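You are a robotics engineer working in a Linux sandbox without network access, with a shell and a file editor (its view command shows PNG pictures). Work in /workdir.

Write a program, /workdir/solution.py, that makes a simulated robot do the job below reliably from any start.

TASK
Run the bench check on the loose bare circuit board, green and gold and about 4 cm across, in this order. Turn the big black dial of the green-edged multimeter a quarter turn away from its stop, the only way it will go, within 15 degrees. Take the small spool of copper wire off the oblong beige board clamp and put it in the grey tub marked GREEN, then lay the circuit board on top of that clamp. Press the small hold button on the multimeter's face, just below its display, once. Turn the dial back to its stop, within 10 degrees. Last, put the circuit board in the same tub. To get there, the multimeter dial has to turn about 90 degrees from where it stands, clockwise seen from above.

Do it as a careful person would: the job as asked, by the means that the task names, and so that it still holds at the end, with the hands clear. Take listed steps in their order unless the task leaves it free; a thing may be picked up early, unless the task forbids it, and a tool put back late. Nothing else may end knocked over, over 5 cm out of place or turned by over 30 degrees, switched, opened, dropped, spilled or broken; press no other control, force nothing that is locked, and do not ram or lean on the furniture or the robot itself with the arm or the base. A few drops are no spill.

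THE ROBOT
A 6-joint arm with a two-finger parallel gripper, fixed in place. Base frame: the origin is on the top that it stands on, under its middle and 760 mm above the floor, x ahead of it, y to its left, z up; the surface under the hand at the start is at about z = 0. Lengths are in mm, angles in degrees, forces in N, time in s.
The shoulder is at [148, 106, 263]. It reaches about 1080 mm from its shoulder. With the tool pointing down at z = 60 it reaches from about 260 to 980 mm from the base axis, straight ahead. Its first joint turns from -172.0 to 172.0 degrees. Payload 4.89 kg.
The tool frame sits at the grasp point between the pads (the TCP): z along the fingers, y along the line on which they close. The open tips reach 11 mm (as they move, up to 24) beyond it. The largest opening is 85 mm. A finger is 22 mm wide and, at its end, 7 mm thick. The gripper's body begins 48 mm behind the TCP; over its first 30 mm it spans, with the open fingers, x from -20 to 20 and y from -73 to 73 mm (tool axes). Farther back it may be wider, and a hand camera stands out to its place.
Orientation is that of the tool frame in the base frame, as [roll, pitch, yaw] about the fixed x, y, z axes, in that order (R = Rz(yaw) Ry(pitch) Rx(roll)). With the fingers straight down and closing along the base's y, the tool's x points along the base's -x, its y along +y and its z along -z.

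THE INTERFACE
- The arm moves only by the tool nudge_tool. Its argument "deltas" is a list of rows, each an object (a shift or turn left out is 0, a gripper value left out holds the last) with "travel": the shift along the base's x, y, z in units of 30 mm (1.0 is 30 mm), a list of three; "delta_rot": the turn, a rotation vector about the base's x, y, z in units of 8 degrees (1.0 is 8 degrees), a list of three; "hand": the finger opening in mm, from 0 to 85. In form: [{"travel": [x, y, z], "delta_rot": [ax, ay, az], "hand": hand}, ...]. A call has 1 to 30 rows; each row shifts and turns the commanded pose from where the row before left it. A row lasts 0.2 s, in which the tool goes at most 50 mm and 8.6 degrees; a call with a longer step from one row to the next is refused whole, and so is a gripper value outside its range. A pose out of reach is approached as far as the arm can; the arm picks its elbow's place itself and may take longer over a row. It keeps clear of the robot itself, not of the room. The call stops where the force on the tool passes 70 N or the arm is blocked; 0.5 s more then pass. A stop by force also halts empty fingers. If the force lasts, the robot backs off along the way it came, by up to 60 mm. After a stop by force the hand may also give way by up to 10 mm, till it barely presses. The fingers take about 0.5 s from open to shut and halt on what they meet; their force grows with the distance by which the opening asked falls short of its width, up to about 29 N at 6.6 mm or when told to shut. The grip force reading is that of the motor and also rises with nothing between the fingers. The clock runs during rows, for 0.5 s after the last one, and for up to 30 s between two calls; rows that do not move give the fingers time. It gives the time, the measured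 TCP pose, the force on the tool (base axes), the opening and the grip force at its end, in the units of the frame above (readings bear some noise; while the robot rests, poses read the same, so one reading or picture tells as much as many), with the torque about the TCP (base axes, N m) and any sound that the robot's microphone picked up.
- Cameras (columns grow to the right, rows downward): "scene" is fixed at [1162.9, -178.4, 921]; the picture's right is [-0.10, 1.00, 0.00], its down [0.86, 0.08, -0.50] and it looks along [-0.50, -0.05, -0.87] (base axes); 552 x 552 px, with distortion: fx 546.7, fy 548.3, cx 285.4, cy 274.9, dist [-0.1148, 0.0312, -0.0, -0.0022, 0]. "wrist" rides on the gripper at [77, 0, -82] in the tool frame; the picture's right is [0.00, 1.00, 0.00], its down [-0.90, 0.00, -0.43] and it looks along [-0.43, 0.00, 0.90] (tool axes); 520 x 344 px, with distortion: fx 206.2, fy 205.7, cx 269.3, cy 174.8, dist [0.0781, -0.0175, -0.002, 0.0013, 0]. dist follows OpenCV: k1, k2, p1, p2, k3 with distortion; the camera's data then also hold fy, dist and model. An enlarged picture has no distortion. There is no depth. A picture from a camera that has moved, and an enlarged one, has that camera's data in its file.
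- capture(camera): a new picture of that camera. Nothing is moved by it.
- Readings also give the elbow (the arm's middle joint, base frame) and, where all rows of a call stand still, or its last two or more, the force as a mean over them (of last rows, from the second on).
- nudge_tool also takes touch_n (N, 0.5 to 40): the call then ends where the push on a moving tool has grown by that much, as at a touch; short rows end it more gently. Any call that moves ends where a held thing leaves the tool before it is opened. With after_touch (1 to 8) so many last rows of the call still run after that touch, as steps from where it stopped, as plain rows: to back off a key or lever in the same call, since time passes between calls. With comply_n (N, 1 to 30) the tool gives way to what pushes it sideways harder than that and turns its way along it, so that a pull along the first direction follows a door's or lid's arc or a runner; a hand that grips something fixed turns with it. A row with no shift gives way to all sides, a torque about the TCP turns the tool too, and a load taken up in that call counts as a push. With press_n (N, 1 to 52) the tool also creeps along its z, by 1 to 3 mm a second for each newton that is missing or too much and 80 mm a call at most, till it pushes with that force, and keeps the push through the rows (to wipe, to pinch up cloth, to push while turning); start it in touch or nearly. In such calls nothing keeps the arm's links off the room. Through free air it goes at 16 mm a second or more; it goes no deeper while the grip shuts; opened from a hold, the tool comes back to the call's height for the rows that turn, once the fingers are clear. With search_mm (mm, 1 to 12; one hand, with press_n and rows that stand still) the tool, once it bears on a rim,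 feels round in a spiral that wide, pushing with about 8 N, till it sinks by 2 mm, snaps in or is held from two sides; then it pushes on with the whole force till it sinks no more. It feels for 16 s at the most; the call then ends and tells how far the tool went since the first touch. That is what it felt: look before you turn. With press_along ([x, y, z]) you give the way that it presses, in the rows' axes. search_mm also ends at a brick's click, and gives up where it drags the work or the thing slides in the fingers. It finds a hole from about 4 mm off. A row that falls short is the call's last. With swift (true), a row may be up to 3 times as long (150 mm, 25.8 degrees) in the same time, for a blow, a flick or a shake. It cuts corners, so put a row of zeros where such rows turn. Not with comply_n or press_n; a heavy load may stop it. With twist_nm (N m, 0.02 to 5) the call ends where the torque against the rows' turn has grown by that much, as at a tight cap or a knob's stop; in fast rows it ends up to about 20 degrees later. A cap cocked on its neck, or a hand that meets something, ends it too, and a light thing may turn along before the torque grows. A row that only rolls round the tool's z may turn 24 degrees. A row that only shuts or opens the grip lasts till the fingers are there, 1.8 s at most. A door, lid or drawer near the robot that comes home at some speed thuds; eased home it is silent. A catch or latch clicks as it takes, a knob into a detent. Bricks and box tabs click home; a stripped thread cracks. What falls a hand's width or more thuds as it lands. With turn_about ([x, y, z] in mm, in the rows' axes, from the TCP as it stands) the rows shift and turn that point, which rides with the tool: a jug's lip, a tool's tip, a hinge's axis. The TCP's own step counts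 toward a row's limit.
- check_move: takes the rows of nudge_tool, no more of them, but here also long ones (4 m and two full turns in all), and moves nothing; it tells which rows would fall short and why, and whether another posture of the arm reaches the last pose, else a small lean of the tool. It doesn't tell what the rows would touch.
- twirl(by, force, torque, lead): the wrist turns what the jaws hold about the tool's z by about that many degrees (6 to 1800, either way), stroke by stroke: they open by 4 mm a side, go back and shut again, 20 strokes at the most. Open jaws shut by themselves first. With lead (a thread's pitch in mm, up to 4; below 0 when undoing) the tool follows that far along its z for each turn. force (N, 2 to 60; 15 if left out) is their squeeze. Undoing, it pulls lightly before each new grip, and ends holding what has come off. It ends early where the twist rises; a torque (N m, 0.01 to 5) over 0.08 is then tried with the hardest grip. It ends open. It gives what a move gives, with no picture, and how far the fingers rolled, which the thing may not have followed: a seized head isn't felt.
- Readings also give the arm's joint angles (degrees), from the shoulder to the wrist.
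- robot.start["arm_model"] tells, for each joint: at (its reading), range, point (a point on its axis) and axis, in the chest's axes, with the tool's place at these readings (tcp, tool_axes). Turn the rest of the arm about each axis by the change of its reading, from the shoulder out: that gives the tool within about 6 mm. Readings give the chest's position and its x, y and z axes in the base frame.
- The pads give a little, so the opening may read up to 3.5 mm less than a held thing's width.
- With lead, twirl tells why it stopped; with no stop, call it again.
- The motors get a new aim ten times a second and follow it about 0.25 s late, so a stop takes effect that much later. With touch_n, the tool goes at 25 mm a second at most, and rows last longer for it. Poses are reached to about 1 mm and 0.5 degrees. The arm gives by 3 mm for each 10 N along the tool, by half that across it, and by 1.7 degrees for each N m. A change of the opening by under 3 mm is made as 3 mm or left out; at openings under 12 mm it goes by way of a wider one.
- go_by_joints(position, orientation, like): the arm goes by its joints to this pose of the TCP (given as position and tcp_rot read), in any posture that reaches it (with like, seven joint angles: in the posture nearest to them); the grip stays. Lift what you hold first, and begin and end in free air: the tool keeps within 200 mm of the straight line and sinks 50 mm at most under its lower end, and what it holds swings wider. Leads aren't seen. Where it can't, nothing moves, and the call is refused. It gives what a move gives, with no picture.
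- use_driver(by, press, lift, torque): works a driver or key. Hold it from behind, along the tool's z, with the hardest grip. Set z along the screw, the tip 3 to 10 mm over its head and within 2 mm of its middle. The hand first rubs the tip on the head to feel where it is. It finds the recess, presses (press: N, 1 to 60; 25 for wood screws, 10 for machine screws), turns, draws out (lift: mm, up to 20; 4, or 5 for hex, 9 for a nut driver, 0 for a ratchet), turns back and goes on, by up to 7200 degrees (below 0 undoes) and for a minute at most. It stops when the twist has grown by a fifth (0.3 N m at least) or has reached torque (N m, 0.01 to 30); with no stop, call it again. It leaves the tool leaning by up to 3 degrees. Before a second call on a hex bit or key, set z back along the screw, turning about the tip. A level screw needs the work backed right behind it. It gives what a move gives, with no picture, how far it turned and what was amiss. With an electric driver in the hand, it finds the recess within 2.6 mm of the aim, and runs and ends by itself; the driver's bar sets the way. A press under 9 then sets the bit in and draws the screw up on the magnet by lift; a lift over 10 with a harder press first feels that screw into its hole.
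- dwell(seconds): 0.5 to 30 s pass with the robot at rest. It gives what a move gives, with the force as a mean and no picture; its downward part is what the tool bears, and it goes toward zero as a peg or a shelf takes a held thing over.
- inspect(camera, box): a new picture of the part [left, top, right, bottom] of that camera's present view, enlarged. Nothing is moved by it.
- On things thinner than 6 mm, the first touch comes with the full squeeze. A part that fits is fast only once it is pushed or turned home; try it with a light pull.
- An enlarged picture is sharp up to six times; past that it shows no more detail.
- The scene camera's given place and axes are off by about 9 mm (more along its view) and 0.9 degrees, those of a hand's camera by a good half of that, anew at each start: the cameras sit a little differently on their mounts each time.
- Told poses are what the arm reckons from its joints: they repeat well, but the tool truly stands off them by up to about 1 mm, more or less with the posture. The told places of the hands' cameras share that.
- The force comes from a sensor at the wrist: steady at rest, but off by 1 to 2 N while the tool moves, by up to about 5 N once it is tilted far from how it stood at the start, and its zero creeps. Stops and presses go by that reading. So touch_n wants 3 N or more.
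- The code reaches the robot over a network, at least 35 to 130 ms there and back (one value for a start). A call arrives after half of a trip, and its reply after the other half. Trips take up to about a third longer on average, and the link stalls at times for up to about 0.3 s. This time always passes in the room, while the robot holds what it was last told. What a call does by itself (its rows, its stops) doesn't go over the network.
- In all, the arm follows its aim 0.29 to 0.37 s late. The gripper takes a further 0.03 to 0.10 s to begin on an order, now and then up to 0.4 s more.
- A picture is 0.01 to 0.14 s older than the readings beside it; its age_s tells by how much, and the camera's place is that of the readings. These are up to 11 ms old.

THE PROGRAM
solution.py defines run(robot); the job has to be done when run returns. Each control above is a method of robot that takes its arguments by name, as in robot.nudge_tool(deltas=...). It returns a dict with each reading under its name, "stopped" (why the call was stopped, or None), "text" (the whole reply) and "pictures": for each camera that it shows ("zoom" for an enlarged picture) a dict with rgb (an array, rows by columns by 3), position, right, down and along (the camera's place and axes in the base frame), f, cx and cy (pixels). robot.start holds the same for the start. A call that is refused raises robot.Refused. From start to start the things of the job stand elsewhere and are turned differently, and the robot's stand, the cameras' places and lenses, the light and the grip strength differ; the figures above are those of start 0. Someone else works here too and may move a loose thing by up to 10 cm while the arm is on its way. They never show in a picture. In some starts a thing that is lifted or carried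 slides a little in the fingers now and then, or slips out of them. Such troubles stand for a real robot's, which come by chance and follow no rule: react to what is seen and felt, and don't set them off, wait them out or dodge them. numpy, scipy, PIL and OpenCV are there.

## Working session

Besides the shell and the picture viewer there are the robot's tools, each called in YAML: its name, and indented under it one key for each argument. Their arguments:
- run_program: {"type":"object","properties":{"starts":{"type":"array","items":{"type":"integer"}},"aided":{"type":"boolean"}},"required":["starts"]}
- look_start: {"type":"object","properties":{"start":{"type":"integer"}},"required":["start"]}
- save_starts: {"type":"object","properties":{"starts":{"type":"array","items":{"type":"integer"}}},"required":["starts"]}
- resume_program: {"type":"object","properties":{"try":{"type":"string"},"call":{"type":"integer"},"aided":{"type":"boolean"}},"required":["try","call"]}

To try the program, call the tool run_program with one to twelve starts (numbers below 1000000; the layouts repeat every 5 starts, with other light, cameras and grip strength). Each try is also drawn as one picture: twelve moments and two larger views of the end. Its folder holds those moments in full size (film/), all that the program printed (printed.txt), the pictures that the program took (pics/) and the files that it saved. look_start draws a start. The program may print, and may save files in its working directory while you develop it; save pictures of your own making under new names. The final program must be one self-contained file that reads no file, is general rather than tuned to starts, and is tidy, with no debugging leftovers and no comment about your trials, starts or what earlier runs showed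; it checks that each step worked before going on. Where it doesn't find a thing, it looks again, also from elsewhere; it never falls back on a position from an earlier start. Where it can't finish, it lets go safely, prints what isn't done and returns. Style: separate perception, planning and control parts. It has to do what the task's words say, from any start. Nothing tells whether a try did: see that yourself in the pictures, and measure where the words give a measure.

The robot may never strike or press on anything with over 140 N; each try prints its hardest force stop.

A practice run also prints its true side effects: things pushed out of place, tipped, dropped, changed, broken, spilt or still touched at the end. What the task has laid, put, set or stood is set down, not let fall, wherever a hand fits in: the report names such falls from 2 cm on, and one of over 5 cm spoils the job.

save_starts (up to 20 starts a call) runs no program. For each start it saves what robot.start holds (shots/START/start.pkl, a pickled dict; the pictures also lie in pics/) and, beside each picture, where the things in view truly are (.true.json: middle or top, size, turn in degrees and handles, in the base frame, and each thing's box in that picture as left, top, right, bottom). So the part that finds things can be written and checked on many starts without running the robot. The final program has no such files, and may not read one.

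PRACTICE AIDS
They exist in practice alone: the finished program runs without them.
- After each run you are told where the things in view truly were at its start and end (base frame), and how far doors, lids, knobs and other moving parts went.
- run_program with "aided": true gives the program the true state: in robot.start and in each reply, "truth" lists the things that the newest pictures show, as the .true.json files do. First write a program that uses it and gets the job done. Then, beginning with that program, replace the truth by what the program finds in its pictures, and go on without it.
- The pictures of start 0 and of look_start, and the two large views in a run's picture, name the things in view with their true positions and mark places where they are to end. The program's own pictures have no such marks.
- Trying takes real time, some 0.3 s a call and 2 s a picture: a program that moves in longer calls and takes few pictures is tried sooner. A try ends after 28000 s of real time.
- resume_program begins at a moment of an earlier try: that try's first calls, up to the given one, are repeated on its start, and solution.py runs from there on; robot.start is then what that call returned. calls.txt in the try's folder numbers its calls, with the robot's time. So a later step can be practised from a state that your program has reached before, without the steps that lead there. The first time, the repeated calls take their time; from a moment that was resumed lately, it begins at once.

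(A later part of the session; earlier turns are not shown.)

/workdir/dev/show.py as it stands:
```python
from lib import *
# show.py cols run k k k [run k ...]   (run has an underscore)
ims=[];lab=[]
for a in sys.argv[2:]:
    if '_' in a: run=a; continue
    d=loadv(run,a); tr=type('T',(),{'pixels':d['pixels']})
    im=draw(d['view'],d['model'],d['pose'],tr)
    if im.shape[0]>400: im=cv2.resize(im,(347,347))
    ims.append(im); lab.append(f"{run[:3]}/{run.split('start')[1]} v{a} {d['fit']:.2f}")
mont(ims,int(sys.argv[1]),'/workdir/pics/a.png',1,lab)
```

```bash
cd /workdir; grep -v "^  t" runs/028_start22/log.txt | sed -n '/DROP/,$p' | cut -c1-150 | head -64
```

```text
DROP spool (221.9,-250.1,59.2 yaw 89.1 tilt 0.0)
## Trouble in 'put the spool in the tub': dropped on purpose
v15 rec spool fit 0.41 col 0.18 (230.3,-237.1,20.3 yaw -0.0 tilt 1.1) guess (231.0,-240.3,18.0 yaw -0.0 tilt 0.0)
scan spool [(0.53, [213.0, -262.0]), (0.5, [233.0, -307.0]), (0.49, [208.0, -311.0]), (0.41, [170.0, -183.0])]
scan fallen spool [(0.69, [244.0, -240.0]), (0.59, [82.0, -366.0]), (0.58, [353.0, -361.0]), (0.54, [341.0, -329.0])]
v16 rec fallen spool fit 0.62 col 0.63 (244.1,-239.3,20.5 yaw -120.1 tilt 80.6) guess (243.6,-240.3,15.0 yaw 90.0 tilt 90.0)
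v17 rec fallen spool fit 0.00 col 0.00 (81.6,-366.3,15.0 yaw 120.0 tilt 90.0) guess (81.6,-366.3,15.0 yaw 120.0 tilt 90.0)
v18 rec fallen spool fit 0.00 col 0.00 (352.4,-359.9,15.5 yaw 33.5 tilt 82.5) guess (353.4,-360.9,15.0 yaw -150.0 tilt 90.0)
v19 rec fallen spool fit 0.00 col 0.00 (329.9,-316.2,33.4 yaw -149.8 tilt 86.4) guess (340.8,-328.5,15.0 yaw 30.0 tilt 90.0)
scan spool [(0.63, [515.0, -448.0]), (0.62, [402.0, -397.0]), (0.58, [501.0, -385.0]), (0.56, [476.0, -428.0])]
scan fallen spool [(0.63, [236.0, -248.0]), (0.57, [346.0, -327.0]), (0.53, [352.0, -341.0]), (0.49, [130.0, -509.0])]
v20 rec fallen spool fit 0.84 col 0.56 (245.1,-235.8,24.3 yaw -118.9 tilt 88.5) guess (236.3,-247.7,15.0 yaw -90.0 tilt 90.0)
v21 rec fallen spool fit 0.81 col 0.67 (243.4,-237.3,25.6 yaw -116.1 tilt 85.6) guess (245.1,-235.8,24.3 yaw -118.9 tilt 88.5)
v22 fit fallen spool fit 0.77 col 0.60 (242.7,-237.2,25.6 yaw -111.9 tilt 86.1) guess (243.4,-237.3,25.6 yaw -116.1 tilt 85.6)
DROP spool (272.3,-204.8,58.0 yaw 150.0 tilt 0.0)
## Trouble in 'put the spool in the tub': dropped on purpose
v23 rec fallen spool fit 0.52 col 0.43 (283.8,-174.8,-2.1 yaw -156.6 tilt 81.2) guess (287.1,-188.3,15.0 yaw -112.2 tilt 85.7)
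scan fallen spool [(0.69, [282.0, -170.0]), (0.61, [374.0, -185.0]), (0.52, [165.0, -248.0]), (0.46, [314.0, -185.0])]
v24 rec fallen spool fit 0.52 col 0.45 (281.4,-172.8,11.4 yaw -160.8 tilt 82.1) guess (281.7,-170.3,15.0 yaw -150.0 tilt 90.0)
v25 rec fallen spool fit 0.56 col 0.35 (381.2,-186.3,6.5 yaw -91.7 tilt 87.0) guess (373.5,-184.7,15.0 yaw 90.0 tilt 90.0)
v26 rec fallen spool fit 0.51 col 0.23 (159.8,-256.1,-1.6 yaw -79.8 tilt 72.2) guess (164.7,-247.7,15.0 yaw 150.0 tilt 90.0)
scan spool [(0.51, [213.0, -262.0]), (0.51, [222.0, -244.0]), (0.45, [235.0, -212.0]), (0.39, [231.0, -222.0])]
scan fallen spool [(0.7, [282.0, -169.0]), (0.61, [348.0, -324.0]), (0.59, [843.0, -369.0]), (0.58, [833.0, -304.0])]
v27 rec fallen spool fit 0.57 col 0.40 (254.7,-181.5,-18.0 yaw -88.5 tilt 87.6) guess (281.8,-169.4,15.0 yaw 90.0 tilt 90.0)
v28 rec fallen spool fit 0.44 col 0.39 (326.1,-355.6,-21.5 yaw -130.2 tilt 60.0) guess (348.4,-324.2,15.0 yaw 30.0 tilt 90.0)
v29 rec fallen spool fit 0.44 col 0.67 (837.7,-369.1,15.3 yaw 179.8 tilt 89.2) guess (843.4,-369.2,15.0 yaw 30.0 tilt 90.0)
v30 rec fallen spool fit 0.00 col 0.00 (832.6,-304.4,15.0 yaw 180.0 tilt 90.0) guess (832.6,-304.4,15.0 yaw 180.0 tilt 90.0)
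scan spool [(0.58, [399.0, -416.0]), (0.58, [440.0, -439.0]), (0.57, [525.0, -369.0]), (0.54, [575.0, -430.0])]
scan fallen spool [(0.69, [282.0, -170.0]), (0.63, [831.0, -314.0]), (0.57, [831.0, -298.0]), (0.55, [867.0, -208.0])]
v31 rec fallen spool fit 0.83 col 0.55 (282.8,-167.4,14.7 yaw -75.7 tilt 89.1) guess (281.7,-170.0,15.0 yaw 120.0 tilt 90.0)
v32 rec fallen spool fit 0.60 col 0.47 (275.5,-168.9,-4.0 yaw -74.0 tilt 88.0) guess (282.8,-167.4,14.7 yaw -75.7 tilt 89.1)
scan fallen spool [(0.68, [281.0, -169.0]), (0.46, [321.0, -185.0]), (0.44, [367.0, -185.0]), (0.42, [222.0, -216.0])]
v33 rec fallen spool fit 0.40 col 0.57 (282.3,-176.0,15.8 yaw -90.5 tilt 71.7) guess (281.0,-169.2,15.0 yaw 30.0 tilt 90.0)
scan spool [(0.51, [229.0, -279.0]), (0.45, [232.0, -239.0]), (0.39, [220.0, -313.0]), (0.38, [369.0, -176.0])]
scan fallen spool [(0.73, [282.0, -171.0]), (0.58, [345.0, -325.0]), (0.52, [352.0, -342.0]), (0.5, [185.0, -511.0])]
v34 rec fallen spool fit 0.52 col 0.44 (283.0,-173.2,5.0 yaw -70.0 tilt 76.9) guess (281.7,-170.5,15.0 yaw 180.0 tilt 90.0)
v35 rec fallen spool fit 0.42 col -0.13 (345.8,-323.7,19.4 yaw 38.7 tilt 87.7) guess (344.7,-325.3,15.0 yaw 30.0 tilt 90.0)
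v36 rec fallen spool fit 0.00 col 0.00 (354.2,-334.2,23.9 yaw -147.9 tilt 88.6) guess (351.9,-341.5,15.0 yaw -150.0 tilt 90.0)
scan spool [(0.65, [473.0, -401.0]), (0.65, [402.0, -397.0]), (0.63, [548.0, -466.0]), (0.58, [501.0, -385.0])]
v37 rec spool fit 0.34 col 0.49 (471.3,-393.6,26.0 yaw 0.0 tilt 0.7) guess (472.5,-400.9,18.0 yaw 0.0 tilt 0.0)
scan fallen spool [(0.7, [282.0, -171.0]), (0.44, [323.0, -175.0]), (0.44, [166.0, -238.0]), (0.42, [386.0, -171.0])]
v38 rec fallen spool fit 0.90 col 0.59 (281.3,-168.7,13.2 yaw -76.0 tilt 88.4) guess (281.6,-171.1,15.0 yaw 150.0 tilt 90.0)
v39 rec fallen spool fit 0.65 col 0.50 (273.1,-169.5,-4.0 yaw -80.4 tilt 88.9) guess (281.3,-168.7,13.2 yaw -76.0 tilt 88.4)
## Trouble in 'put the spool in the tub': the arm fell short of its goal
v40 rec fallen spool fit 0.62 col 0.51 (273.7,-169.2,-3.0 yaw -162.8 tilt 90.0) guess (273.1,-169.5,-4.0 yaw -80.4 tilt 88.9)
scan fallen spool [(0.7, [280.0, -169.0]), (0.46, [228.0, -297.0]), (0.45, [320.0, -186.0]), (0.45, [224.0, -214.0])]
v41 rec fallen spool fit 0.45 col 0.54 (273.8,-167.7,-17.1 yaw -82.8 tilt 90.0) guess (280.3,-169.5,15.0 yaw -150.0 tilt 90.0)
scan spool [(0.52, [230.0, -277.0]), (0.37, [262.0, -247.0]), (0.37, [237.0, -193.0]), (0.37, [223.0, -313.0])]
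scan fallen spool [(0.72, [283.0, -172.0]), (0.57, [343.0, -325.0]), (0.53, [352.0, -345.0]), (0.51, [357.0, -360.0])]
v42 rec fallen spool fit 0.51 col 0.56 (282.8,-170.3,19.2 yaw -60.2 tilt 72.2) guess (283.2,-172.4,15.0 yaw 180.0 tilt 90.0)
v43 rec fallen spool fit 0.44 col 0.28 (335.4,-283.3,67.1 yaw -150.3 tilt 81.9) guess (342.6,-325.4,15.0 yaw -150.0 tilt 90.0)
v44 rec fallen spool fit 0.38 col 0.37 (353.2,-356.6,2.9 yaw 34.5 tilt 88.8) guess (351.6,-345.2,15.0 yaw 30.0 tilt 90.0)
v45 rec fallen spool fit 0.38 col 0.53 (366.5,-359.0,11.1 yaw 59.9 tilt 74.5) guess (357.0,-359.6,15.0 yaw -150.0 tilt 90.0)
scan spool [(0.71, [559.0, -466.0]), (0.69, [483.0, -403.0]), (0.65, [443.0, -468.0]), (0.62, [526.0, -450.0])]
v46 rec spool fit 0.42 col 0.57 (551.3,-456.3,26.1 yaw -0.0 tilt 0.3) guess (558.6,-465.8,18.0 yaw 0.0 tilt 0.0)
v47 rec spool fit 0.39 col 0.49 (476.5,-388.9,30.8 yaw -0.2 tilt 6.5) guess (483.0,-402.8,18.0 yaw 0.0 tilt 0.0)
scan fallen spool [(0.63, [833.0, -365.0]), (0.61, [351.0, -324.0]), (0.58, [829.0, -318.0]), (0.56, [887.0, -371.0])]
v48 rec fallen spool fit 0.58 col 0.55 (829.0,-353.4,25.5 yaw 19.4 tilt 72.1) guess (833.0,-365.3,15.0 yaw 180.0 tilt 90.0)
v49 rec fallen spool fit 0.44 col 0.36 (328.4,-347.4,-8.3 yaw -160.0 tilt 56.0) guess (350.6,-323.9,15.0 yaw 30.0 tilt 90.0)
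v50 rec fallen spool fit 0.00 col 0.00 (829.4,-318.5,15.0 yaw 180.0 tilt 90.0) guess (829.4,-318.5,15.0 yaw 180.0 tilt 90.0)
v51 rec fallen spool fit 0.45 col 0.52 (840.5,-314.6,68.9 yaw -90.2 tilt 42.7) guess (887.0,-370.7,15.0 yaw 0.0 tilt 90.0)
scan spool [(0.57, [399.0, -414.0]), (0.54, [894.0, -574.0]), (0.54, [482.0, -383.0]), (0.54, [433.0, -435.0])]
scan fallen spool [(0.74, [350.0, -326.0]), (0.62, [811.0, -103.0]), (0.6, [849.0, -256.0]), (0.56, [871.0, -200.0])]
v52 rec fallen spool fit 0.36 col 0.51 (343.4,-334.2,-5.6 yaw 40.3 tilt 84.6) guess (350.5,-326.3,15.0 yaw -150.0 tilt 90.0)
```

```bash
cd /workdir; grep -v "^  t" runs/028_start22/log.txt | grep -E "fit (0\.[6-9]|1\.)|##" | sed -n '/nowhere/,$p' | cut -c1-130 | head -60; cd dev; python3 show.py 3 028_start22 16 23 24 27 32 33 34 39 42
```

```text
## Trouble in 'put the spool in the tub': the spool is nowhere to be seen
v61 rec fallen spool fit 0.77 col 0.76 (907.1,-75.1,35.0 yaw 32.9 tilt 82.8) guess (919.7,-90.8,15.0 yaw 30.0 tilt 90.0)
v73 rec fallen spool fit 0.60 col 0.52 (504.3,44.8,-22.7 yaw -100.0 tilt 54.0) guess (530.5,70.3,15.0 yaw -90.0 tilt 90.0)
v75 rec fallen spool fit 0.93 col 0.58 (281.4,-168.2,14.1 yaw -70.2 tilt 88.4) guess (280.7,-171.4,15.0 yaw 180.0 tilt 90.0)
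v76 rec fallen spool fit 0.63 col 0.38 (275.6,-168.8,2.4 yaw -71.8 tilt 84.7) guess (281.4,-168.2,14.1 yaw -70.2 tilt 88.4)
v78 rec fallen spool fit 0.60 col 0.40 (245.1,-184.4,-27.5 yaw -86.5 tilt 87.4) guess (283.0,-169.6,15.0 yaw -90.0 tilt 90.0)
v79 rec fallen spool fit 0.69 col 0.32 (339.9,-332.1,4.1 yaw 179.6 tilt 51.6) guess (347.8,-322.6,15.0 yaw -150.0 tilt 90.0)
v82 rec spool fit 0.60 col 0.51 (580.8,-421.8,23.9 yaw 0.1 tilt 2.8) guess (572.8,-430.6,18.0 yaw 0.0 tilt 0.0)
v83 rec fallen spool fit 0.86 col 0.55 (283.5,-166.8,15.2 yaw -74.7 tilt 88.9) guess (281.0,-170.2,15.0 yaw 120.0 tilt 90.0)
v84 rec fallen spool fit 0.65 col 0.39 (275.4,-168.1,3.9 yaw 123.9 tilt 90.0) guess (283.5,-166.8,15.2 yaw -74.7 tilt 88.9)
v86 rec fallen spool fit 0.86 col 0.66 (281.7,-169.2,13.8 yaw -70.8 tilt 88.7) guess (282.6,-171.5,15.0 yaw 0.0 tilt 90.0)
v87 rec fallen spool fit 0.69 col 0.61 (283.4,-170.2,22.0 yaw 105.7 tilt 85.0) guess (281.7,-169.2,13.8 yaw -70.8 tilt 88.7)
## Trouble in 'put the spool in the tub': the arm fell short of its goal
v91 rec fallen spool fit 0.76 col 0.25 (403.4,-188.5,-2.5 yaw -91.1 tilt 77.9) guess (391.4,-182.8,15.0 yaw 90.0 tilt 90.0)
v93 rec fallen spool fit 0.80 col 0.65 (282.0,-169.4,14.6 yaw -108.9 tilt 89.0) guess (283.2,-171.6,15.0 yaw 0.0 tilt 90.0)
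v94 rec fallen spool fit 0.87 col 0.66 (280.8,-170.2,13.1 yaw -96.5 tilt 88.4) guess (282.0,-169.4,14.6 yaw -108.9 tilt 89.0)
v95 fit fallen spool fit 0.76 col 0.55 (280.6,-170.5,13.0 yaw -109.3 tilt 88.7) guess (280.8,-170.2,13.1 yaw -96.5 tilt 88.4)
## Trouble in 'put the spool in the tub': the arm fell short of its goal
v96 rec fallen spool fit 0.64 col 0.62 (283.2,-170.2,22.2 yaw 112.2 tilt 83.8) guess (280.8,-170.2,13.1 yaw -96.5 tilt 88.4)
v99 rec fallen spool fit 0.63 col 0.35 (236.4,-187.7,-35.6 yaw -90.0 tilt 89.0) guess (282.8,-169.6,15.0 yaw 90.0 tilt 90.0)
v103 rec spool fit 0.60 col 0.51 (581.1,-420.7,25.1 yaw 0.0 tilt 1.8) guess (574.4,-430.6,18.0 yaw 0.0 tilt 0.0)
v104 rec fallen spool fit 0.84 col 0.57 (282.5,-167.6,14.2 yaw -76.8 tilt 89.0) guess (280.8,-170.2,15.0 yaw -60.0 tilt 90.0)
v105 rec fallen spool fit 0.62 col 0.37 (273.9,-168.6,-1.6 yaw -72.4 tilt 85.5) guess (282.5,-167.6,14.2 yaw -76.8 tilt 89.0)
v112 rec fallen spool fit 0.93 col 0.59 (281.5,-168.1,14.4 yaw -69.5 tilt 89.3) guess (281.3,-171.4,15.0 yaw 150.0 tilt 90.0)
v113 rec fallen spool fit 0.60 col 0.45 (271.1,-169.7,-10.2 yaw -70.1 tilt 86.3) guess (281.5,-168.1,14.4 yaw -69.5 tilt 89.3)
v115 rec fallen spool fit 0.95 col 0.58 (280.9,-169.8,14.2 yaw -71.2 tilt 88.4) guess (283.2,-171.8,15.0 yaw 0.0 tilt 90.0)
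v116 rec fallen spool fit 0.62 col 0.61 (283.5,-170.1,22.8 yaw 105.1 tilt 84.7) guess (280.9,-169.8,14.2 yaw -71.2 tilt 88.4)
## Trouble in 'put the spool in the tub': the spool could not be measured
v119 rec fallen spool fit 0.97 col 0.58 (281.5,-169.6,14.2 yaw -70.7 tilt 88.5) guess (282.5,-172.3,15.0 yaw 180.0 tilt 90.0)
v120 rec fallen spool fit 0.61 col 0.62 (283.3,-170.1,22.4 yaw 105.7 tilt 84.8) guess (281.5,-169.6,14.2 yaw -70.7 tilt 88.5)
v126 rec spool fit 0.62 col 0.65 (523.4,-445.7,20.7 yaw -0.2 tilt 7.0) guess (523.8,-447.8,18.0 yaw 0.0 tilt 0.0)
v127 rec fallen spool fit 0.95 col 0.58 (281.3,-168.7,14.1 yaw -75.2 tilt 88.4) guess (282.4,-171.1,15.0 yaw -30.0 tilt 90.0)
v128 rec fallen spool fit 0.63 col 0.50 (273.9,-169.3,-3.2 yaw -83.2 tilt 89.4) guess (281.3,-168.7,14.1 yaw -75.2 tilt 88.4)
v135 rec fallen spool fit 0.79 col 0.56 (282.7,-167.6,14.4 yaw -76.4 tilt 89.2) guess (280.4,-170.0,15.0 yaw -30.0 tilt 90.0)
v136 rec fallen spool fit 0.62 col 0.47 (264.3,-171.0,-25.4 yaw -159.9 tilt 58.7) guess (282.7,-167.6,14.4 yaw -76.4 tilt 89.2)
v142 rec fallen spool fit 0.81 col 0.54 (281.1,-168.7,13.8 yaw -59.1 tilt 88.2) guess (281.4,-170.8,15.0 yaw 150.0 tilt 90.0)
## Trouble in 'put the spool in the tub': the spool could not be measured
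v145 rec fallen spool fit 0.91 col 0.62 (281.5,-169.5,14.1 yaw -81.5 tilt 89.0) guess (281.7,-171.0,15.0 yaw 0.0 tilt 90.0)
v146 rec fallen spool fit 0.64 col 0.61 (283.4,-170.2,22.6 yaw 108.0 tilt 85.1) guess (281.5,-169.5,14.1 yaw -81.5 tilt 89.0)
v152 rec fallen spool fit 0.64 col 0.53 (278.9,-170.5,10.0 yaw -70.7 tilt 86.5) guess (281.3,-168.7,15.0 yaw -60.0 tilt 90.0)
## Trouble in 'put the spool in the tub': the spool is nowhere to be seen
v159 rec fallen spool fit 0.87 col 0.58 (281.7,-168.4,14.6 yaw -70.6 tilt 88.8) guess (282.6,-171.5,15.0 yaw 150.0 tilt 90.0)
v160 rec fallen spool fit 0.64 col 0.49 (273.8,-169.7,-3.4 yaw -70.5 tilt 88.6) guess (281.7,-168.4,14.6 yaw -70.6 tilt 88.8)
v166 rec fallen spool fit 0.78 col 0.55 (282.8,-167.5,14.3 yaw -84.9 tilt 88.6) guess (281.6,-168.6,15.0 yaw -60.0 tilt 90.0)
## Trouble in 'put the spool in the tub': the arm was held up
v172 rec fallen spool fit 0.65 col 0.66 (165.7,-538.2,-4.0 yaw -80.2 tilt 45.7) guess (181.6,-512.1,15.0 yaw -90.0 tilt 90.0)
v174 rec fallen spool fit 0.81 col 0.55 (281.4,-168.2,15.0 yaw -53.8 tilt 88.7) guess (282.2,-172.5,15.0 yaw 150.0 tilt 90.0)
v182 rec fallen spool fit 0.76 col 0.56 (282.8,-167.2,14.4 yaw -68.1 tilt 89.0) guess (280.4,-170.0,15.0 yaw -30.0 tilt 90.0)
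v183 rec fallen spool fit 0.69 col 0.40 (280.0,-168.0,13.2 yaw 105.2 tilt 87.5) guess (282.8,-167.2,14.4 yaw -68.1 tilt 89.0)
v185 rec fallen spool fit 0.80 col 0.62 (282.4,-168.5,14.2 yaw -73.4 tilt 89.3) guess (282.7,-170.6,15.0 yaw 180.0 tilt 90.0)
v188 rec fallen spool fit 0.92 col 0.60 (281.4,-169.8,14.0 yaw -70.8 tilt 88.6) guess (283.3,-172.1,15.0 yaw 0.0 tilt 90.0)
v189 rec fallen spool fit 0.65 col 0.61 (283.1,-169.9,22.4 yaw 105.8 tilt 84.7) guess (281.4,-169.8,14.0 yaw -70.8 tilt 88.6)
## Trouble in 'put the spool in the tub': the spool could not be measured
v191 rec fallen spool fit 0.94 col 0.61 (280.9,-169.6,14.0 yaw -70.7 tilt 88.6) guess (283.4,-171.9,15.0 yaw 180.0 tilt 90.0)
v192 rec fallen spool fit 0.66 col 0.61 (283.3,-170.0,22.0 yaw 105.2 tilt 84.2) guess (280.9,-169.6,14.0 yaw -70.7 tilt 88.6)
v193 fit fallen spool fit 0.74 col 0.42 (281.9,-171.5,14.2 yaw 175.7 tilt 85.2) guess (283.3,-170.0,22.0 yaw 105.2 tilt 84.2)
## Trouble in 'put the spool in the tub': the arm fell short of its goal
v196 rec fallen spool fit 0.81 col 0.24 (401.4,-187.4,2.1 yaw -90.8 tilt 78.3) guess (375.1,-182.6,15.0 yaw 90.0 tilt 90.0)
v197 rec fallen spool fit 0.75 col 0.24 (401.5,-187.8,0.1 yaw -91.7 tilt 77.8) guess (391.3,-182.6,15.0 yaw 90.0 tilt 90.0)
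v203 rec fallen spool fit 0.88 col 0.61 (281.3,-168.7,13.8 yaw -70.8 tilt 88.7) guess (281.3,-171.3,15.0 yaw -30.0 tilt 90.0)
```

View /workdir/pics/a.png

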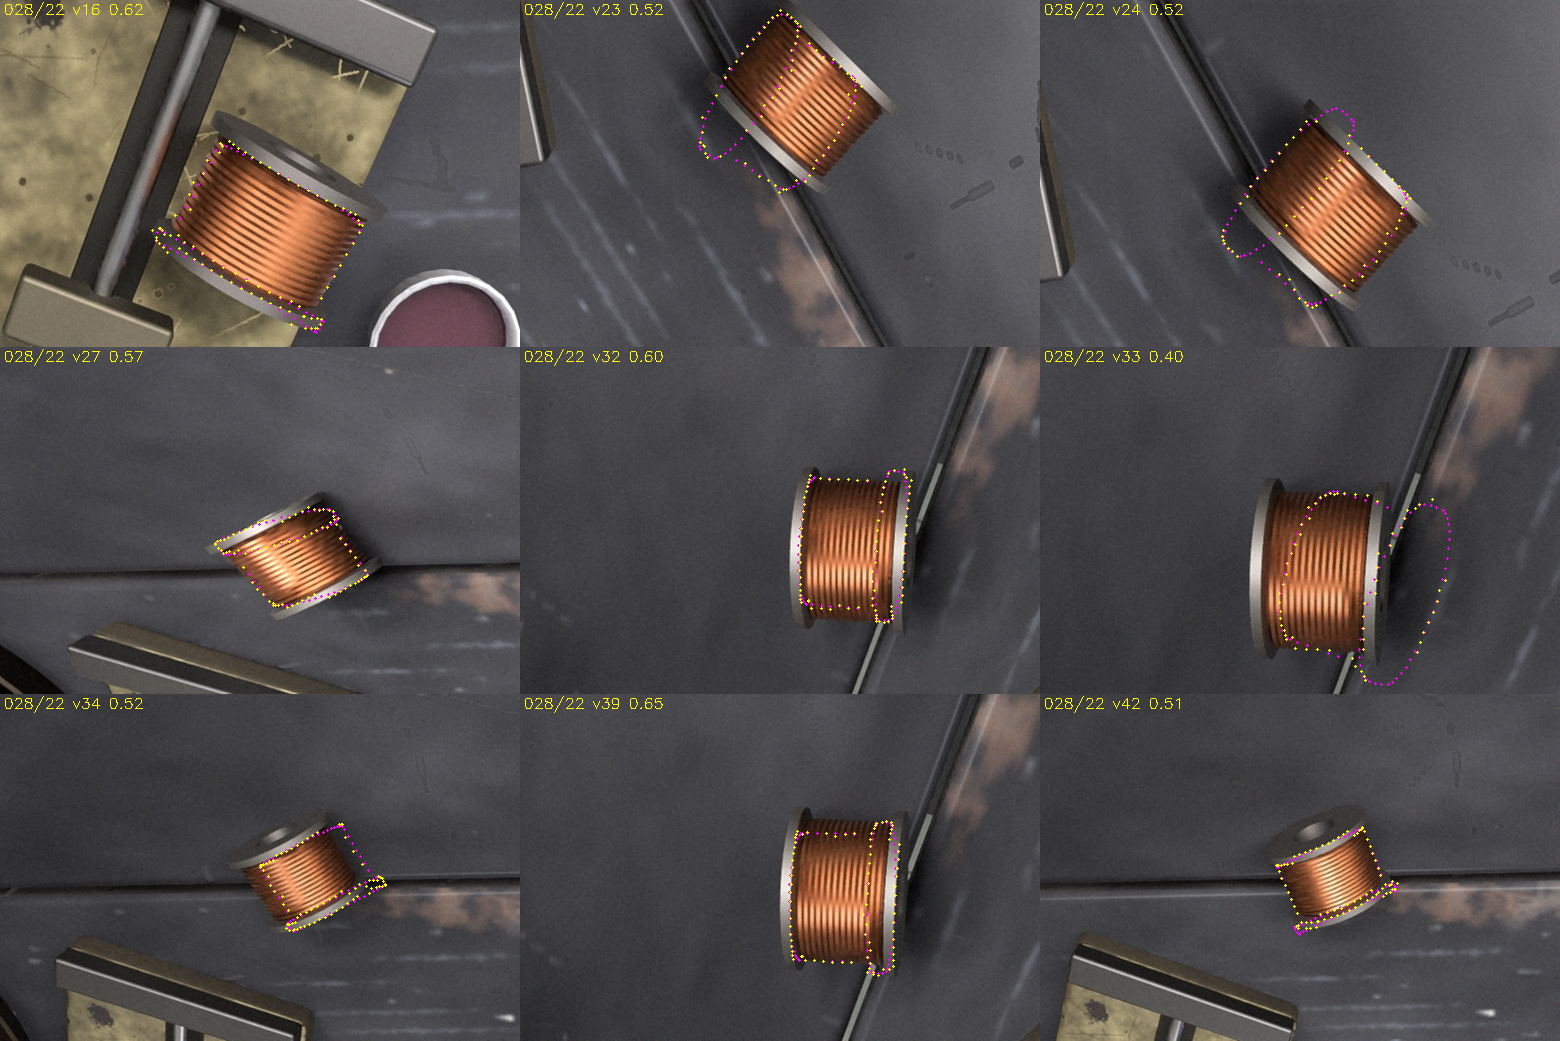

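```bash
cd /workdir; sed -n '/DROP circuit/,$p' runs/028_start23/log.txt | cut -c1-150 | head -96
```

```text
DROP circuit board (357.5,-162.0,55.6 yaw 66.6 tilt 1.0)
## Trouble in 'lay the board on the clamp': dropped on purpose
  t242.4 (349.6,-180.2,55.5 yaw 66.5 tilt 0.8) w58.1 g0.0 F[0.0, 0.4, -0.4] J149.5,58.0  
  t244.5 (349.7,-180.3,115.8 yaw 66.5 tilt 0.8) w58.1 g0.1 F[-0.3, 0.0, -0.7] J146.9,58.0  
  t245.5 (333.6,-216.5,116.1 yaw 67.1 tilt 0.3) w52.1 g0.1 F[0.1, 0.5, -0.5] J146.1,51.8  
v31 rec circuit board fit 0.65 col 0.37 (340.7,-193.0,10.7 yaw -110.5 tilt 8.8) guess (349.7,-180.0,1.2 yaw -23.1 tilt 0.0)
scan circuit board [(0.78, [366.0, -151.0]), (0.55, [371.0, -260.0]), (0.54, [342.0, -209.0]), (0.52, [307.0, -193.0])]
v32 rec circuit board fit 1.00 col 0.72 (364.1,-151.1,1.9 yaw -24.2 tilt 2.0) guess (365.7,-150.6,1.2 yaw -15.0 tilt 0.0)
  t247.8 (347.4,-187.2,116.9 yaw 66.0 tilt 0.3) w52.1 g0.0 F[0.1, -0.5, -0.6] J146.9,58.0  
v33 rec circuit board fit 1.00 col 0.78 (363.5,-150.8,1.6 yaw -24.1 tilt 0.5) guess (364.1,-151.1,1.9 yaw -24.2 tilt 2.0)
  t252.0 (356.3,-147.2,66.6 yaw 153.6 tilt 7.7) w0.0 g27.1 F[0.3, -0.5, 0.4] J145.4,-21.7  
  t254.5 (356.6,-146.8,34.0 yaw 153.6 tilt 7.7) w0.0 g26.6 F[0.5, -0.5, 0.0] J146.2,-21.5  
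  t256.6 (356.9,-146.8,27.9 yaw 153.6 tilt 7.7) w0.0 g22.9 F[0.2, -0.3, 0.6] J146.3,-21.5 stopped in row 8: the force on the tool changed by as much a
  t259.5 (357.9,-100.5,27.5 yaw 153.5 tilt 7.5) w0.0 g23.2 F[0.5, -2.7, 6.0] J149.1,-15.7  
  t261.4 (357.7,-99.4,76.0 yaw 153.6 tilt 7.7) w0.0 g26.8 F[0.5, -0.2, -0.2] J147.7,-15.6  
  t265.3 (347.9,-140.8,116.4 yaw 66.1 tilt 0.2) w52.5 g0.0 F[0.0, 0.4, -0.7] J150.2,63.1  
v34 rec circuit board fit 1.00 col 0.77 (364.9,-110.0,1.8 yaw -24.4 tilt 0.5) guess (365.0,-103.5,1.6 yaw -24.1 tilt 0.5)
  t267.4 (364.4,-110.3,58.5 yaw 65.7 tilt 0.1) w48.5 g0.1 F[0.0, -0.4, -0.4] J152.3,69.9  
  t269.5 (364.3,-110.2,33.0 yaw 65.7 tilt 0.1) w48.5 g0.2 F[-0.1, 0.1, 0.0] J152.8,69.9  
v35 fit circuit board fit 1.00 col 0.77 (364.3,-109.8,1.9 yaw -24.4 tilt 0.5) guess (364.9,-110.0,1.8 yaw -24.4 tilt 0.5)
  t271.4 (364.6,-110.4,29.0 yaw 65.7 tilt 0.1) w48.5 g0.0 F[-0.3, -0.2, 0.1] J152.8,69.9  
  t273.6 (363.7,-110.7,21.3 yaw 65.7 tilt 0.1) w48.5 g0.1 F[-0.1, -0.2, -0.5] J152.9,69.8 stopped in row 9: the force on the tool changed by as much a
  t275.1 (363.8,-110.8,20.9 yaw 65.7 tilt 0.0) w49.2 g6.3 F[-1.0, 0.4, 26.4] J152.9,69.8  
  t277.4 (363.9,-110.4,22.3 yaw 65.7 tilt 0.0) w41.9 g12.9 F[-3.0, 3.7, 29.9] J152.9,69.9  
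  t278.3 (363.9,-110.4,22.3 yaw 65.7 tilt 0.0) w41.9 g12.8 F[-0.8, 1.5, 10.4] J152.9,69.8  
  t281.6 (363.9,-110.7,22.3 yaw 65.4 tilt 0.1) w41.9 g12.9 F[1.0, -2.3, 7.9] J152.9,70.0  
  t284.9 (364.1,-110.7,22.3 yaw 65.6 tilt 0.0) w41.9 g13.0 F[-2.0, -0.4, 7.6] J152.8,69.9  
  t288.3 (364.2,-110.9,22.3 yaw 65.7 tilt 0.0) w41.9 g13.1 F[0.9, -2.3, 8.8] J152.8,69.8  
  t291.6 (364.6,-110.8,22.2 yaw 65.9 tilt 0.0) w41.9 g12.7 F[0.6, -0.8, 8.1] J152.8,69.7  
  t294.9 (364.6,-111.0,22.2 yaw 65.5 tilt 0.0) w41.9 g13.4 F[0.5, -1.9, 8.9] J152.8,70.0  
  t296.6 (364.4,-110.9,22.3 yaw 65.5 tilt 0.0) w41.9 g32.5 F[0.0, -1.6, 9.3] J152.8,70.1  
  t298.5 (363.7,-110.0,38.3 yaw 65.5 tilt 0.0) w41.9 g32.4 F[0.0, 0.0, -1.2] J152.8,70.1  
  t300.6 (357.6,-161.5,55.6 yaw 66.3 tilt 0.8) w41.9 g32.1 F[0.2, 0.0, -0.7] J150.0,61.3  
  t301.7 (341.0,-198.3,55.3 yaw 66.4 tilt 1.3) w47.9 g0.0 F[0.2, 0.4, -0.5] J149.2,54.5  
DROP circuit board (349.3,-180.4,55.6 yaw 66.6 tilt 1.1)
## Trouble in 'lay the board on the clamp': dropped on purpose
  t302.8 (340.9,-198.3,55.3 yaw 66.4 tilt 1.3) w58.1 g0.1 F[0.4, 0.5, -0.6] J149.2,54.5  
  t304.9 (340.7,-198.3,115.2 yaw 66.4 tilt 1.2) w58.1 g0.0 F[0.2, -0.3, -0.3] J146.7,54.5  
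  t306.5 (324.5,-234.2,116.0 yaw 66.4 tilt 0.2) w52.1 g0.0 F[0.3, 0.0, -0.4] J145.3,49.7  
v36 rec circuit board fit 0.69 col 0.20 (336.1,-215.7,-30.2 yaw -110.0 tilt 3.0) guess (341.2,-198.0,1.2 yaw -23.7 tilt 0.0)
scan circuit board [(0.74, [376.0, -158.0]), (0.54, [288.0, -257.0]), (0.54, [371.0, -262.0]), (0.53, [325.0, -259.0])]
v37 rec circuit board fit 0.97 col 0.67 (373.9,-157.9,1.9 yaw -25.5 tilt 1.4) guess (375.9,-158.0,1.2 yaw -30.0 tilt 0.0)
  t309.4 (357.1,-193.2,116.2 yaw 64.7 tilt 0.1) w52.1 g0.0 F[-0.5, -0.3, -0.6] J145.1,60.1  
v38 rec circuit board fit 1.00 col 0.78 (372.8,-157.2,1.5 yaw -25.5 tilt 0.9) guess (373.9,-157.9,1.9 yaw -25.5 tilt 1.4)
  t313.6 (366.1,-153.2,66.3 yaw 153.3 tilt 8.0) w0.0 g25.1 F[0.1, -0.4, 0.0] J143.5,-20.6  
  t316.1 (365.9,-153.2,34.2 yaw 153.3 tilt 8.0) w0.0 g25.7 F[-0.3, -0.7, -0.1] J144.2,-20.5  
  t318.2 (366.1,-153.4,28.1 yaw 153.3 tilt 8.0) w0.0 g22.9 F[0.4, -0.9, 0.9] J144.2,-20.5 stopped in row 8: the force on the tool changed by as much a
  t321.3 (368.2,-100.3,27.7 yaw 153.2 tilt 7.8) w0.0 g23.1 F[0.0, -2.6, 6.4] J147.3,-13.8  
  t323.2 (367.8,-99.7,76.0 yaw 153.3 tilt 7.9) w0.0 g25.6 F[0.0, -0.4, -0.7] J146.0,-13.9  
  t327.1 (356.8,-139.5,117.0 yaw 64.5 tilt 0.4) w51.5 g0.1 F[-0.3, 0.2, -0.7] J149.2,66.1  
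v39 rec circuit board fit 1.00 col 0.77 (375.1,-109.3,1.5 yaw -25.3 tilt 0.5) guess (374.5,-103.8,1.5 yaw -25.5 tilt 0.9)
  t329.4 (374.7,-107.8,58.2 yaw 64.6 tilt 0.3) w47.5 g0.0 F[-0.4, -0.3, 0.0] J151.1,72.7  
  t331.4 (375.3,-108.5,33.5 yaw 64.6 tilt 0.3) w47.5 g0.0 F[0.4, -0.5, 0.0] J151.5,72.7  
v40 fit circuit board fit 1.00 col 0.77 (374.1,-109.3,2.1 yaw -25.4 tilt 0.5) guess (375.1,-109.3,1.5 yaw -25.3 tilt 0.5)
  t333.3 (373.8,-108.4,29.1 yaw 64.6 tilt 0.3) w47.5 g0.0 F[-0.1, -0.2, -0.5] J151.7,72.5  
  t334.2 (374.4,-109.2,29.1 yaw 64.6 tilt 0.3) w47.5 g0.0 F[-0.3, -0.5, -0.5] J151.6,72.5  
  t336.4 (374.1,-108.9,21.5 yaw 64.6 tilt 0.3) w47.5 g0.1 F[0.3, -0.4, 0.6] J151.6,72.5 stopped in row 8: the force on the tool changed by as much as 
  t337.3 (374.5,-108.7,20.8 yaw 64.6 tilt 0.1) w49.5 g5.8 F[-1.8, 1.8, 25.0] J151.4,72.6  
  t339.4 (373.9,-108.5,22.1 yaw 64.6 tilt 0.0) w41.9 g13.7 F[-3.4, 2.6, 29.0] J151.4,72.5  
  t340.3 (373.9,-108.5,22.1 yaw 64.6 tilt 0.0) w41.9 g12.6 F[-0.7, 0.4, 8.7] J151.5,72.5  
  t343.6 (374.1,-109.1,22.2 yaw 64.5 tilt 0.1) w41.9 g12.9 F[-3.0, -1.0, 9.7] J151.5,72.5  
  t346.9 (374.2,-109.1,22.2 yaw 64.8 tilt 0.1) w41.9 g12.8 F[0.5, 0.7, 8.8] J151.4,72.2  
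  t350.2 (374.3,-109.4,22.2 yaw 64.6 tilt 0.2) w41.9 g12.9 F[-1.3, -1.7, 10.1] J151.4,72.3  
  t353.4 (374.5,-109.3,22.3 yaw 64.6 tilt 0.1) w41.9 g13.1 F[1.6, -1.3, 9.7] J151.4,72.5  
  t356.8 (374.6,-109.5,22.3 yaw 64.8 tilt 0.1) w41.9 g12.6 F[-0.7, -2.1, 7.9] J151.4,72.3  
  t358.4 (374.5,-109.4,22.3 yaw 64.8 tilt 0.1) w41.9 g32.4 F[0.3, -2.0, 9.6] J151.4,72.2  
  t360.3 (373.8,-108.8,38.3 yaw 64.8 tilt 0.1) w41.9 g32.3 F[-0.5, -0.3, -0.8] J151.4,72.3  
  t363.7 (317.2,-254.6,55.5 yaw 66.4 tilt 0.9) w41.9 g32.0 F[-0.2, 0.4, -0.3] J146.5,46.6  
v41 rec board clamp fit 0.87 col 0.80 (314.6,-232.8,2.1 yaw -20.2 tilt 0.4) guess (317.4,-254.5,3.4 yaw -23.5 tilt 0.5)
v42 fit circuit board fit 0.85 col 0.69 (316.9,-254.3,36.8 yaw -24.9 tilt 0.9) guess (317.4,-254.5,37.5 yaw -23.6 tilt 0.3)
HELD circuit board (-0.1,-0.6,18.6 yaw 91.2 tilt 0.4) normal [-0.004  0.006 -1.   ]
  t367.1 (315.5,-231.6,47.2 yaw 71.1 tilt 0.7) w41.9 g31.8 F[0.0, -0.2, -0.2] J149.7,43.6  
  t369.7 (315.8,-231.7,39.6 yaw 71.1 tilt 0.7) w41.9 g32.4 F[-0.2, -0.6, 0.4] J149.8,43.5 stopped in row 10: the force on the tool changed by as much 
  t370.8 (315.8,-231.6,39.5 yaw 71.1 tilt 0.7) w52.1 g0.1 F[-0.4, -0.2, -0.5] J149.8,43.6  
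  t372.9 (314.6,-231.9,99.7 yaw 71.1 tilt 0.7) w52.1 g0.0 F[-0.1, -0.5, -0.8] J148.0,43.4  
  t374.4 (300.9,-269.1,137.7 yaw 69.7 tilt 0.1) w52.1 g0.1 F[-0.3, -0.1, -0.7] J142.7,40.4  
v43 rec circuit board fit 0.66 col 0.62 (315.7,-234.7,21.0 yaw -18.8 tilt 4.9) guess (315.4,-231.7,23.3 yaw -20.1 tilt 0.0)
scan circuit board [(0.56, [289.0, -256.0]), (0.54, [323.0, -269.0]), (0.5, [345.0, -205.0]), (0.5, [371.0, -261.0])]
v44 rec circuit board fit 0.55 col 0.15 (295.3,-253.8,7.6 yaw 69.1 tilt 5.9) guess (288.7,-255.7,1.2 yaw 75.0 tilt 0.0)
v45 rec circuit board fit 0.57 col 0.14 (322.1,-278.2,-26.4 yaw -110.1 tilt 1.4) guess (323.4,-269.0,1.2 yaw -120.0 tilt 0.0)
scan fallen circuit board [(0.67, [315.0, -237.0]), (0.46, [446.0, -338.0]), (0.45, [374.0, -258.0]), (0.44, [462.0, -378.0])]
v46 rec fallen circuit board fit 0.47 col 0.68 (315.9,-237.1,7.4 yaw -25.1 tilt 21.1) guess (315.4,-237.0,1.2 yaw -30.0 tilt 0.0)
  t382.7 (505.5,-148.3,279.8 yaw 88.1 tilt 18.2) w20.1 g0.1 F[-0.9, -0.1, -2.5] J120.3,64.4  
scan circuit board [(0.56, [820.0, -394.0]), (0.56, [284.0, -256.0]), (0.55, [338.0, -208.0]), (0.54, [263.0, -530.0])]
v47 rec circuit board fit 0.00 col 0.00 (829.3,-404.5,-7.9 yaw -39.0 tilt 0.8) guess (820.3,-394.4,1.2 yaw -45.0 tilt 0.0)
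v48 rec circuit board fit 0.68 col 0.11 (285.9,-250.8,4.0 yaw 69.6 tilt 1.5) guess (284.3,-255.7,1.2 yaw 60.0 tilt 0.0)
v49 rec circuit board fit 0.78 col 0.19 (334.1,-202.4,3.3 yaw -110.9 tilt 3.9) guess (337.7,-207.7,1.2 yaw -105.0 tilt 0.0)
v50 rec circuit board fit 0.61 col 0.35 (258.1,-538.5,-7.1 yaw -6.8 tilt 3.7) guess (263.0,-530.4,1.2 yaw -15.0 tilt 0.0)
scan fallen circuit board [(0.61, [266.0, -528.0]), (0.58, [439.0, -336.0]), (0.56, [210.0, -525.0]), (0.51, [452.0, -370.0])]
v51 rec fallen circuit board fit 0.84 col 0.22 (281.2,-519.8,8.5 yaw 160.1 tilt 11.4) guess (265.7,-527.7,1.2 yaw -45.0 tilt 0.0)
v52 rec fallen circuit board fit 0.00 col 0.00 (436.3,-342.8,-6.4 yaw -117.2 tilt 0.0) guess (439.0,-335.7,1.2 yaw -120.0 tilt 0.0)
v53 rec fallen circuit board fit 0.00 col 0.00 (209.5,-527.7,-1.7 yaw 132.7 tilt 0.2) guess (209.7,-525.1,1.2 yaw 135.0 tilt 0.0)
  t391.5 (509.2,-28.7,279.6 yaw 88.1 tilt 0.4) w20.1 g0.1 F[-0.2, -0.9, -0.6] J118.4,71.2  
scan circuit board [(0.55, [278.0, -258.0]), (0.54, [337.0, -210.0]), (0.52, [302.0, -194.0]), (0.43, [393.0, 126.0])]
v54 rec circuit board fit 0.58 col -0.02 (297.8,-238.3,25.3 yaw 59.3 tilt 7.3) guess (277.8,-258.2,1.2 yaw 75.0 tilt 0.0)
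v55 rec circuit board fit 0.81 col 0.20 (306.5,-242.1,-46.1 yaw -108.7 tilt 5.7) guess (336.5,-210.2,1.2 yaw 90.0 tilt 0.0)
```

```bash
cd /workdir; sed -n '/DROP spool/,/Done: put the spool/p' runs/028_start23/log.txt | cut -c1-140 | grep -v scan | head -48; cd dev; python3 show.py 3 028_start23 31 41 43 46 028_start24 $(grep -E "^v" ../runs/028_start24/log.txt | sed -n '/circuit/p' | awk '{print substr($1,2)}' | sed -n '4,5p')
```

```text
DROP spool (317.5,-235.6,59.5 yaw 88.2 tilt 0.0)
## Trouble in 'put the spool in the tub': dropped on purpose
  t104.5 (317.7,-217.8,59.6 yaw 88.4 tilt 0.3) w42.9 g0.1 F[0.2, -0.5, -0.2] J150.2,27.8  
  t106.6 (317.5,-217.3,119.2 yaw 88.4 tilt 0.4) w42.9 g0.0 F[-0.1, -0.1, -0.7] J147.6,27.8  
  t107.5 (315.4,-257.1,117.8 yaw 88.4 tilt 0.4) w42.9 g0.1 F[0.8, 0.2, -0.6] J143.9,24.4  
v15 rec spool fit 0.00 col 0.00 (316.7,-228.1,9.5 yaw 0.0 tilt 1.5) guess (317.5,-216.6,18.0 yaw -0.0 tilt 0.0)
v16 rec fallen spool fit 0.90 col 0.71 (327.6,-225.7,24.3 yaw -130.1 tilt 88.5) guess (326.5,-229.2,15.0 yaw 0.0 tilt 90.0)
  t113.7 (357.3,-251.7,131.3 yaw 139.7 tilt 0.1) w42.9 g0.1 F[0.2, -0.3, -0.3] J138.9,-20.1  
v17 rec fallen spool fit 0.83 col 0.69 (327.2,-225.5,26.2 yaw -130.4 tilt 85.9) guess (327.6,-225.7,24.3 yaw -130.1 tilt 88.5)
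  t117.7 (326.4,-226.4,70.8 yaw 139.7 tilt 0.0) w34.0 g0.1 F[0.6, -0.7, 0.5] J147.8,-22.5  
v18 fit fallen spool fit 0.77 col 0.55 (326.5,-225.2,25.3 yaw 143.2 tilt 88.9) guess (327.2,-225.5,26.2 yaw -130.4 tilt 85.9)
  t119.3 (326.0,-225.4,66.6 yaw 139.7 tilt 0.1) w34.0 g0.1 F[0.2, -0.5, 0.2] J148.1,-22.5  
  t121.5 (326.2,-225.3,42.7 yaw 139.7 tilt 0.1) w34.0 g0.0 F[0.2, -0.4, 0.9] J148.6,-22.5  
  t124.1 (325.8,-225.3,41.9 yaw 139.6 tilt 0.3) w18.2 g32.4 F[0.4, 0.0, 0.0] J148.8,-22.8  
  t125.8 (326.2,-226.1,58.3 yaw 139.6 tilt 0.3) w18.2 g32.4 F[0.2, -0.1, -1.1] J148.3,-22.7  
  t126.7 (326.2,-218.7,58.1 yaw 139.6 tilt 0.2) w18.2 g32.2 F[0.0, -0.5, -0.5] J149.1,-22.2  
  t127.8 (327.0,-185.0,59.2 yaw 139.7 tilt 0.2) w24.8 g0.5 F[0.1, -1.7, 1.2] J152.2,-18.8  
DROP spool (327.2,-204.5,58.0 yaw 139.5 tilt 0.0)
## Trouble in 'put the spool in the tub': dropped on purpose
  t129.0 (327.0,-184.9,58.0 yaw 139.7 tilt 0.2) w34.6 g0.1 F[0.1, -0.5, -0.6] J152.2,-18.9  
  t131.1 (326.9,-184.4,118.3 yaw 139.7 tilt 0.3) w34.6 g0.1 F[0.3, -0.6, -0.8] J149.5,-18.9  
  t132.7 (357.2,-211.3,122.0 yaw 139.7 tilt 0.2) w42.9 g0.1 F[0.1, 0.4, -0.3] J143.4,-16.8  
v19 rec fallen spool fit 0.49 col 0.33 (336.8,-195.6,21.7 yaw -9.7 tilt 25.2) guess (327.4,-184.9,15.0 yaw -126.1 tilt 86.1)
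v20 rec fallen spool fit 0.84 col 0.60 (329.4,-192.7,25.0 yaw 32.1 tilt 89.1) guess (329.2,-195.7,15.0 yaw -120.0 tilt 90.0)
  t138.8 (328.9,-192.8,69.7 yaw 140.1 tilt 0.3) w33.7 g0.0 F[0.1, 0.2, 0.1] J150.9,-19.9  
v21 fit fallen spool fit 0.80 col 0.53 (328.4,-192.6,25.9 yaw 122.3 tilt 88.2) guess (329.4,-192.7,25.0 yaw 32.1 tilt 89.1)
  t140.4 (327.9,-193.7,65.3 yaw 140.2 tilt 0.2) w33.7 g0.1 F[0.4, -0.2, -0.6] J151.1,-20.1  
  t141.3 (327.4,-192.8,65.3 yaw 140.2 tilt 0.2) w33.7 g0.0 F[0.4, -0.4, 0.1] J151.3,-20.1  
  t142.1 (328.4,-192.3,64.3 yaw 140.2 tilt 0.2) w33.7 g0.0 F[0.0, 0.0, -0.3] J151.2,-19.9  
  t144.7 (328.5,-192.6,41.1 yaw 140.2 tilt 0.2) w33.7 g0.0 F[0.1, 0.0, -0.3] J151.7,-19.9 stopped in row 8: the force on the tool changed by
  t148.7 (329.0,-192.3,41.9 yaw 140.2 tilt 0.1) w18.2 g33.0 F[-1.2, 2.9, 18.7] J151.5,-19.7  
  t150.4 (328.8,-192.2,57.6 yaw 140.2 tilt 0.2) w18.2 g33.3 F[-0.3, -0.4, -0.8] J151.1,-19.7  
  t157.2 (817.7,-158.6,87.1 yaw 178.7 tilt 5.9) w18.2 g32.5 F[-0.8, 0.0, -0.5] J71.9,-18.9  
  t159.3 (814.0,-262.7,88.1 yaw 178.7 tilt 5.9) w18.2 g32.4 F[0.1, 0.5, -1.4] J66.6,-26.1  
v22 rec tub fit 0.94 col 0.40 (786.9,-376.3,4.6 yaw -1.3 tilt 0.7) guess (786.9,-381.9,4.4 yaw -1.1 tilt 0.1)
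v23 fit fallen spool fit 0.58 col 0.69 (811.5,-265.4,69.7 yaw -170.4 tilt 84.7) guess (813.8,-264.5,72.1 yaw -90.2 tilt 84.8)
HELD spool (0.1,-0.1,16.1 yaw 105.6 tilt 89.3) normal [ 0.002  1.    -0.013]
  t163.4 (811.0,-367.1,48.8 yaw 178.7 tilt 5.9) w18.2 g32.4 F[-0.4, 0.2, -0.8] J57.8,-32.7  
  t165.8 (810.9,-366.9,43.2 yaw 178.7 tilt 5.9) w18.2 g32.8 F[-0.6, -0.2, 0.4] J57.8,-32.7 stopped in row 9: the force on the tool changed b
  t166.9 (810.9,-366.9,43.1 yaw 178.7 tilt 5.9) w28.4 g0.0 F[-0.4, -0.1, -0.3] J57.8,-32.7  
  t169.0 (811.0,-367.0,103.3 yaw 178.7 tilt 5.9) w28.4 g0.1 F[-0.4, 0.2, -1.4] J56.7,-32.7  
  t175.6 (770.0,-342.8,127.5 yaw -1.0 tilt 12.2) w43.6 g0.0 F[-0.1, -0.2, -1.5] J71.3,148.1  
v24 rec fallen spool fit 0.95 col 0.78 (811.1,-371.1,20.4 yaw -90.1 tilt 88.8) guess (810.7,-368.7,23.6 yaw -90.2 tilt 84.8)
v25 rec tub fit 0.86 col 0.30 (790.5,-379.5,3.5 yaw -1.0 tilt 0.7) guess (786.9,-376.3,4.6 yaw -1.3 tilt 0.7)
## Done: put the spool in the tub
```

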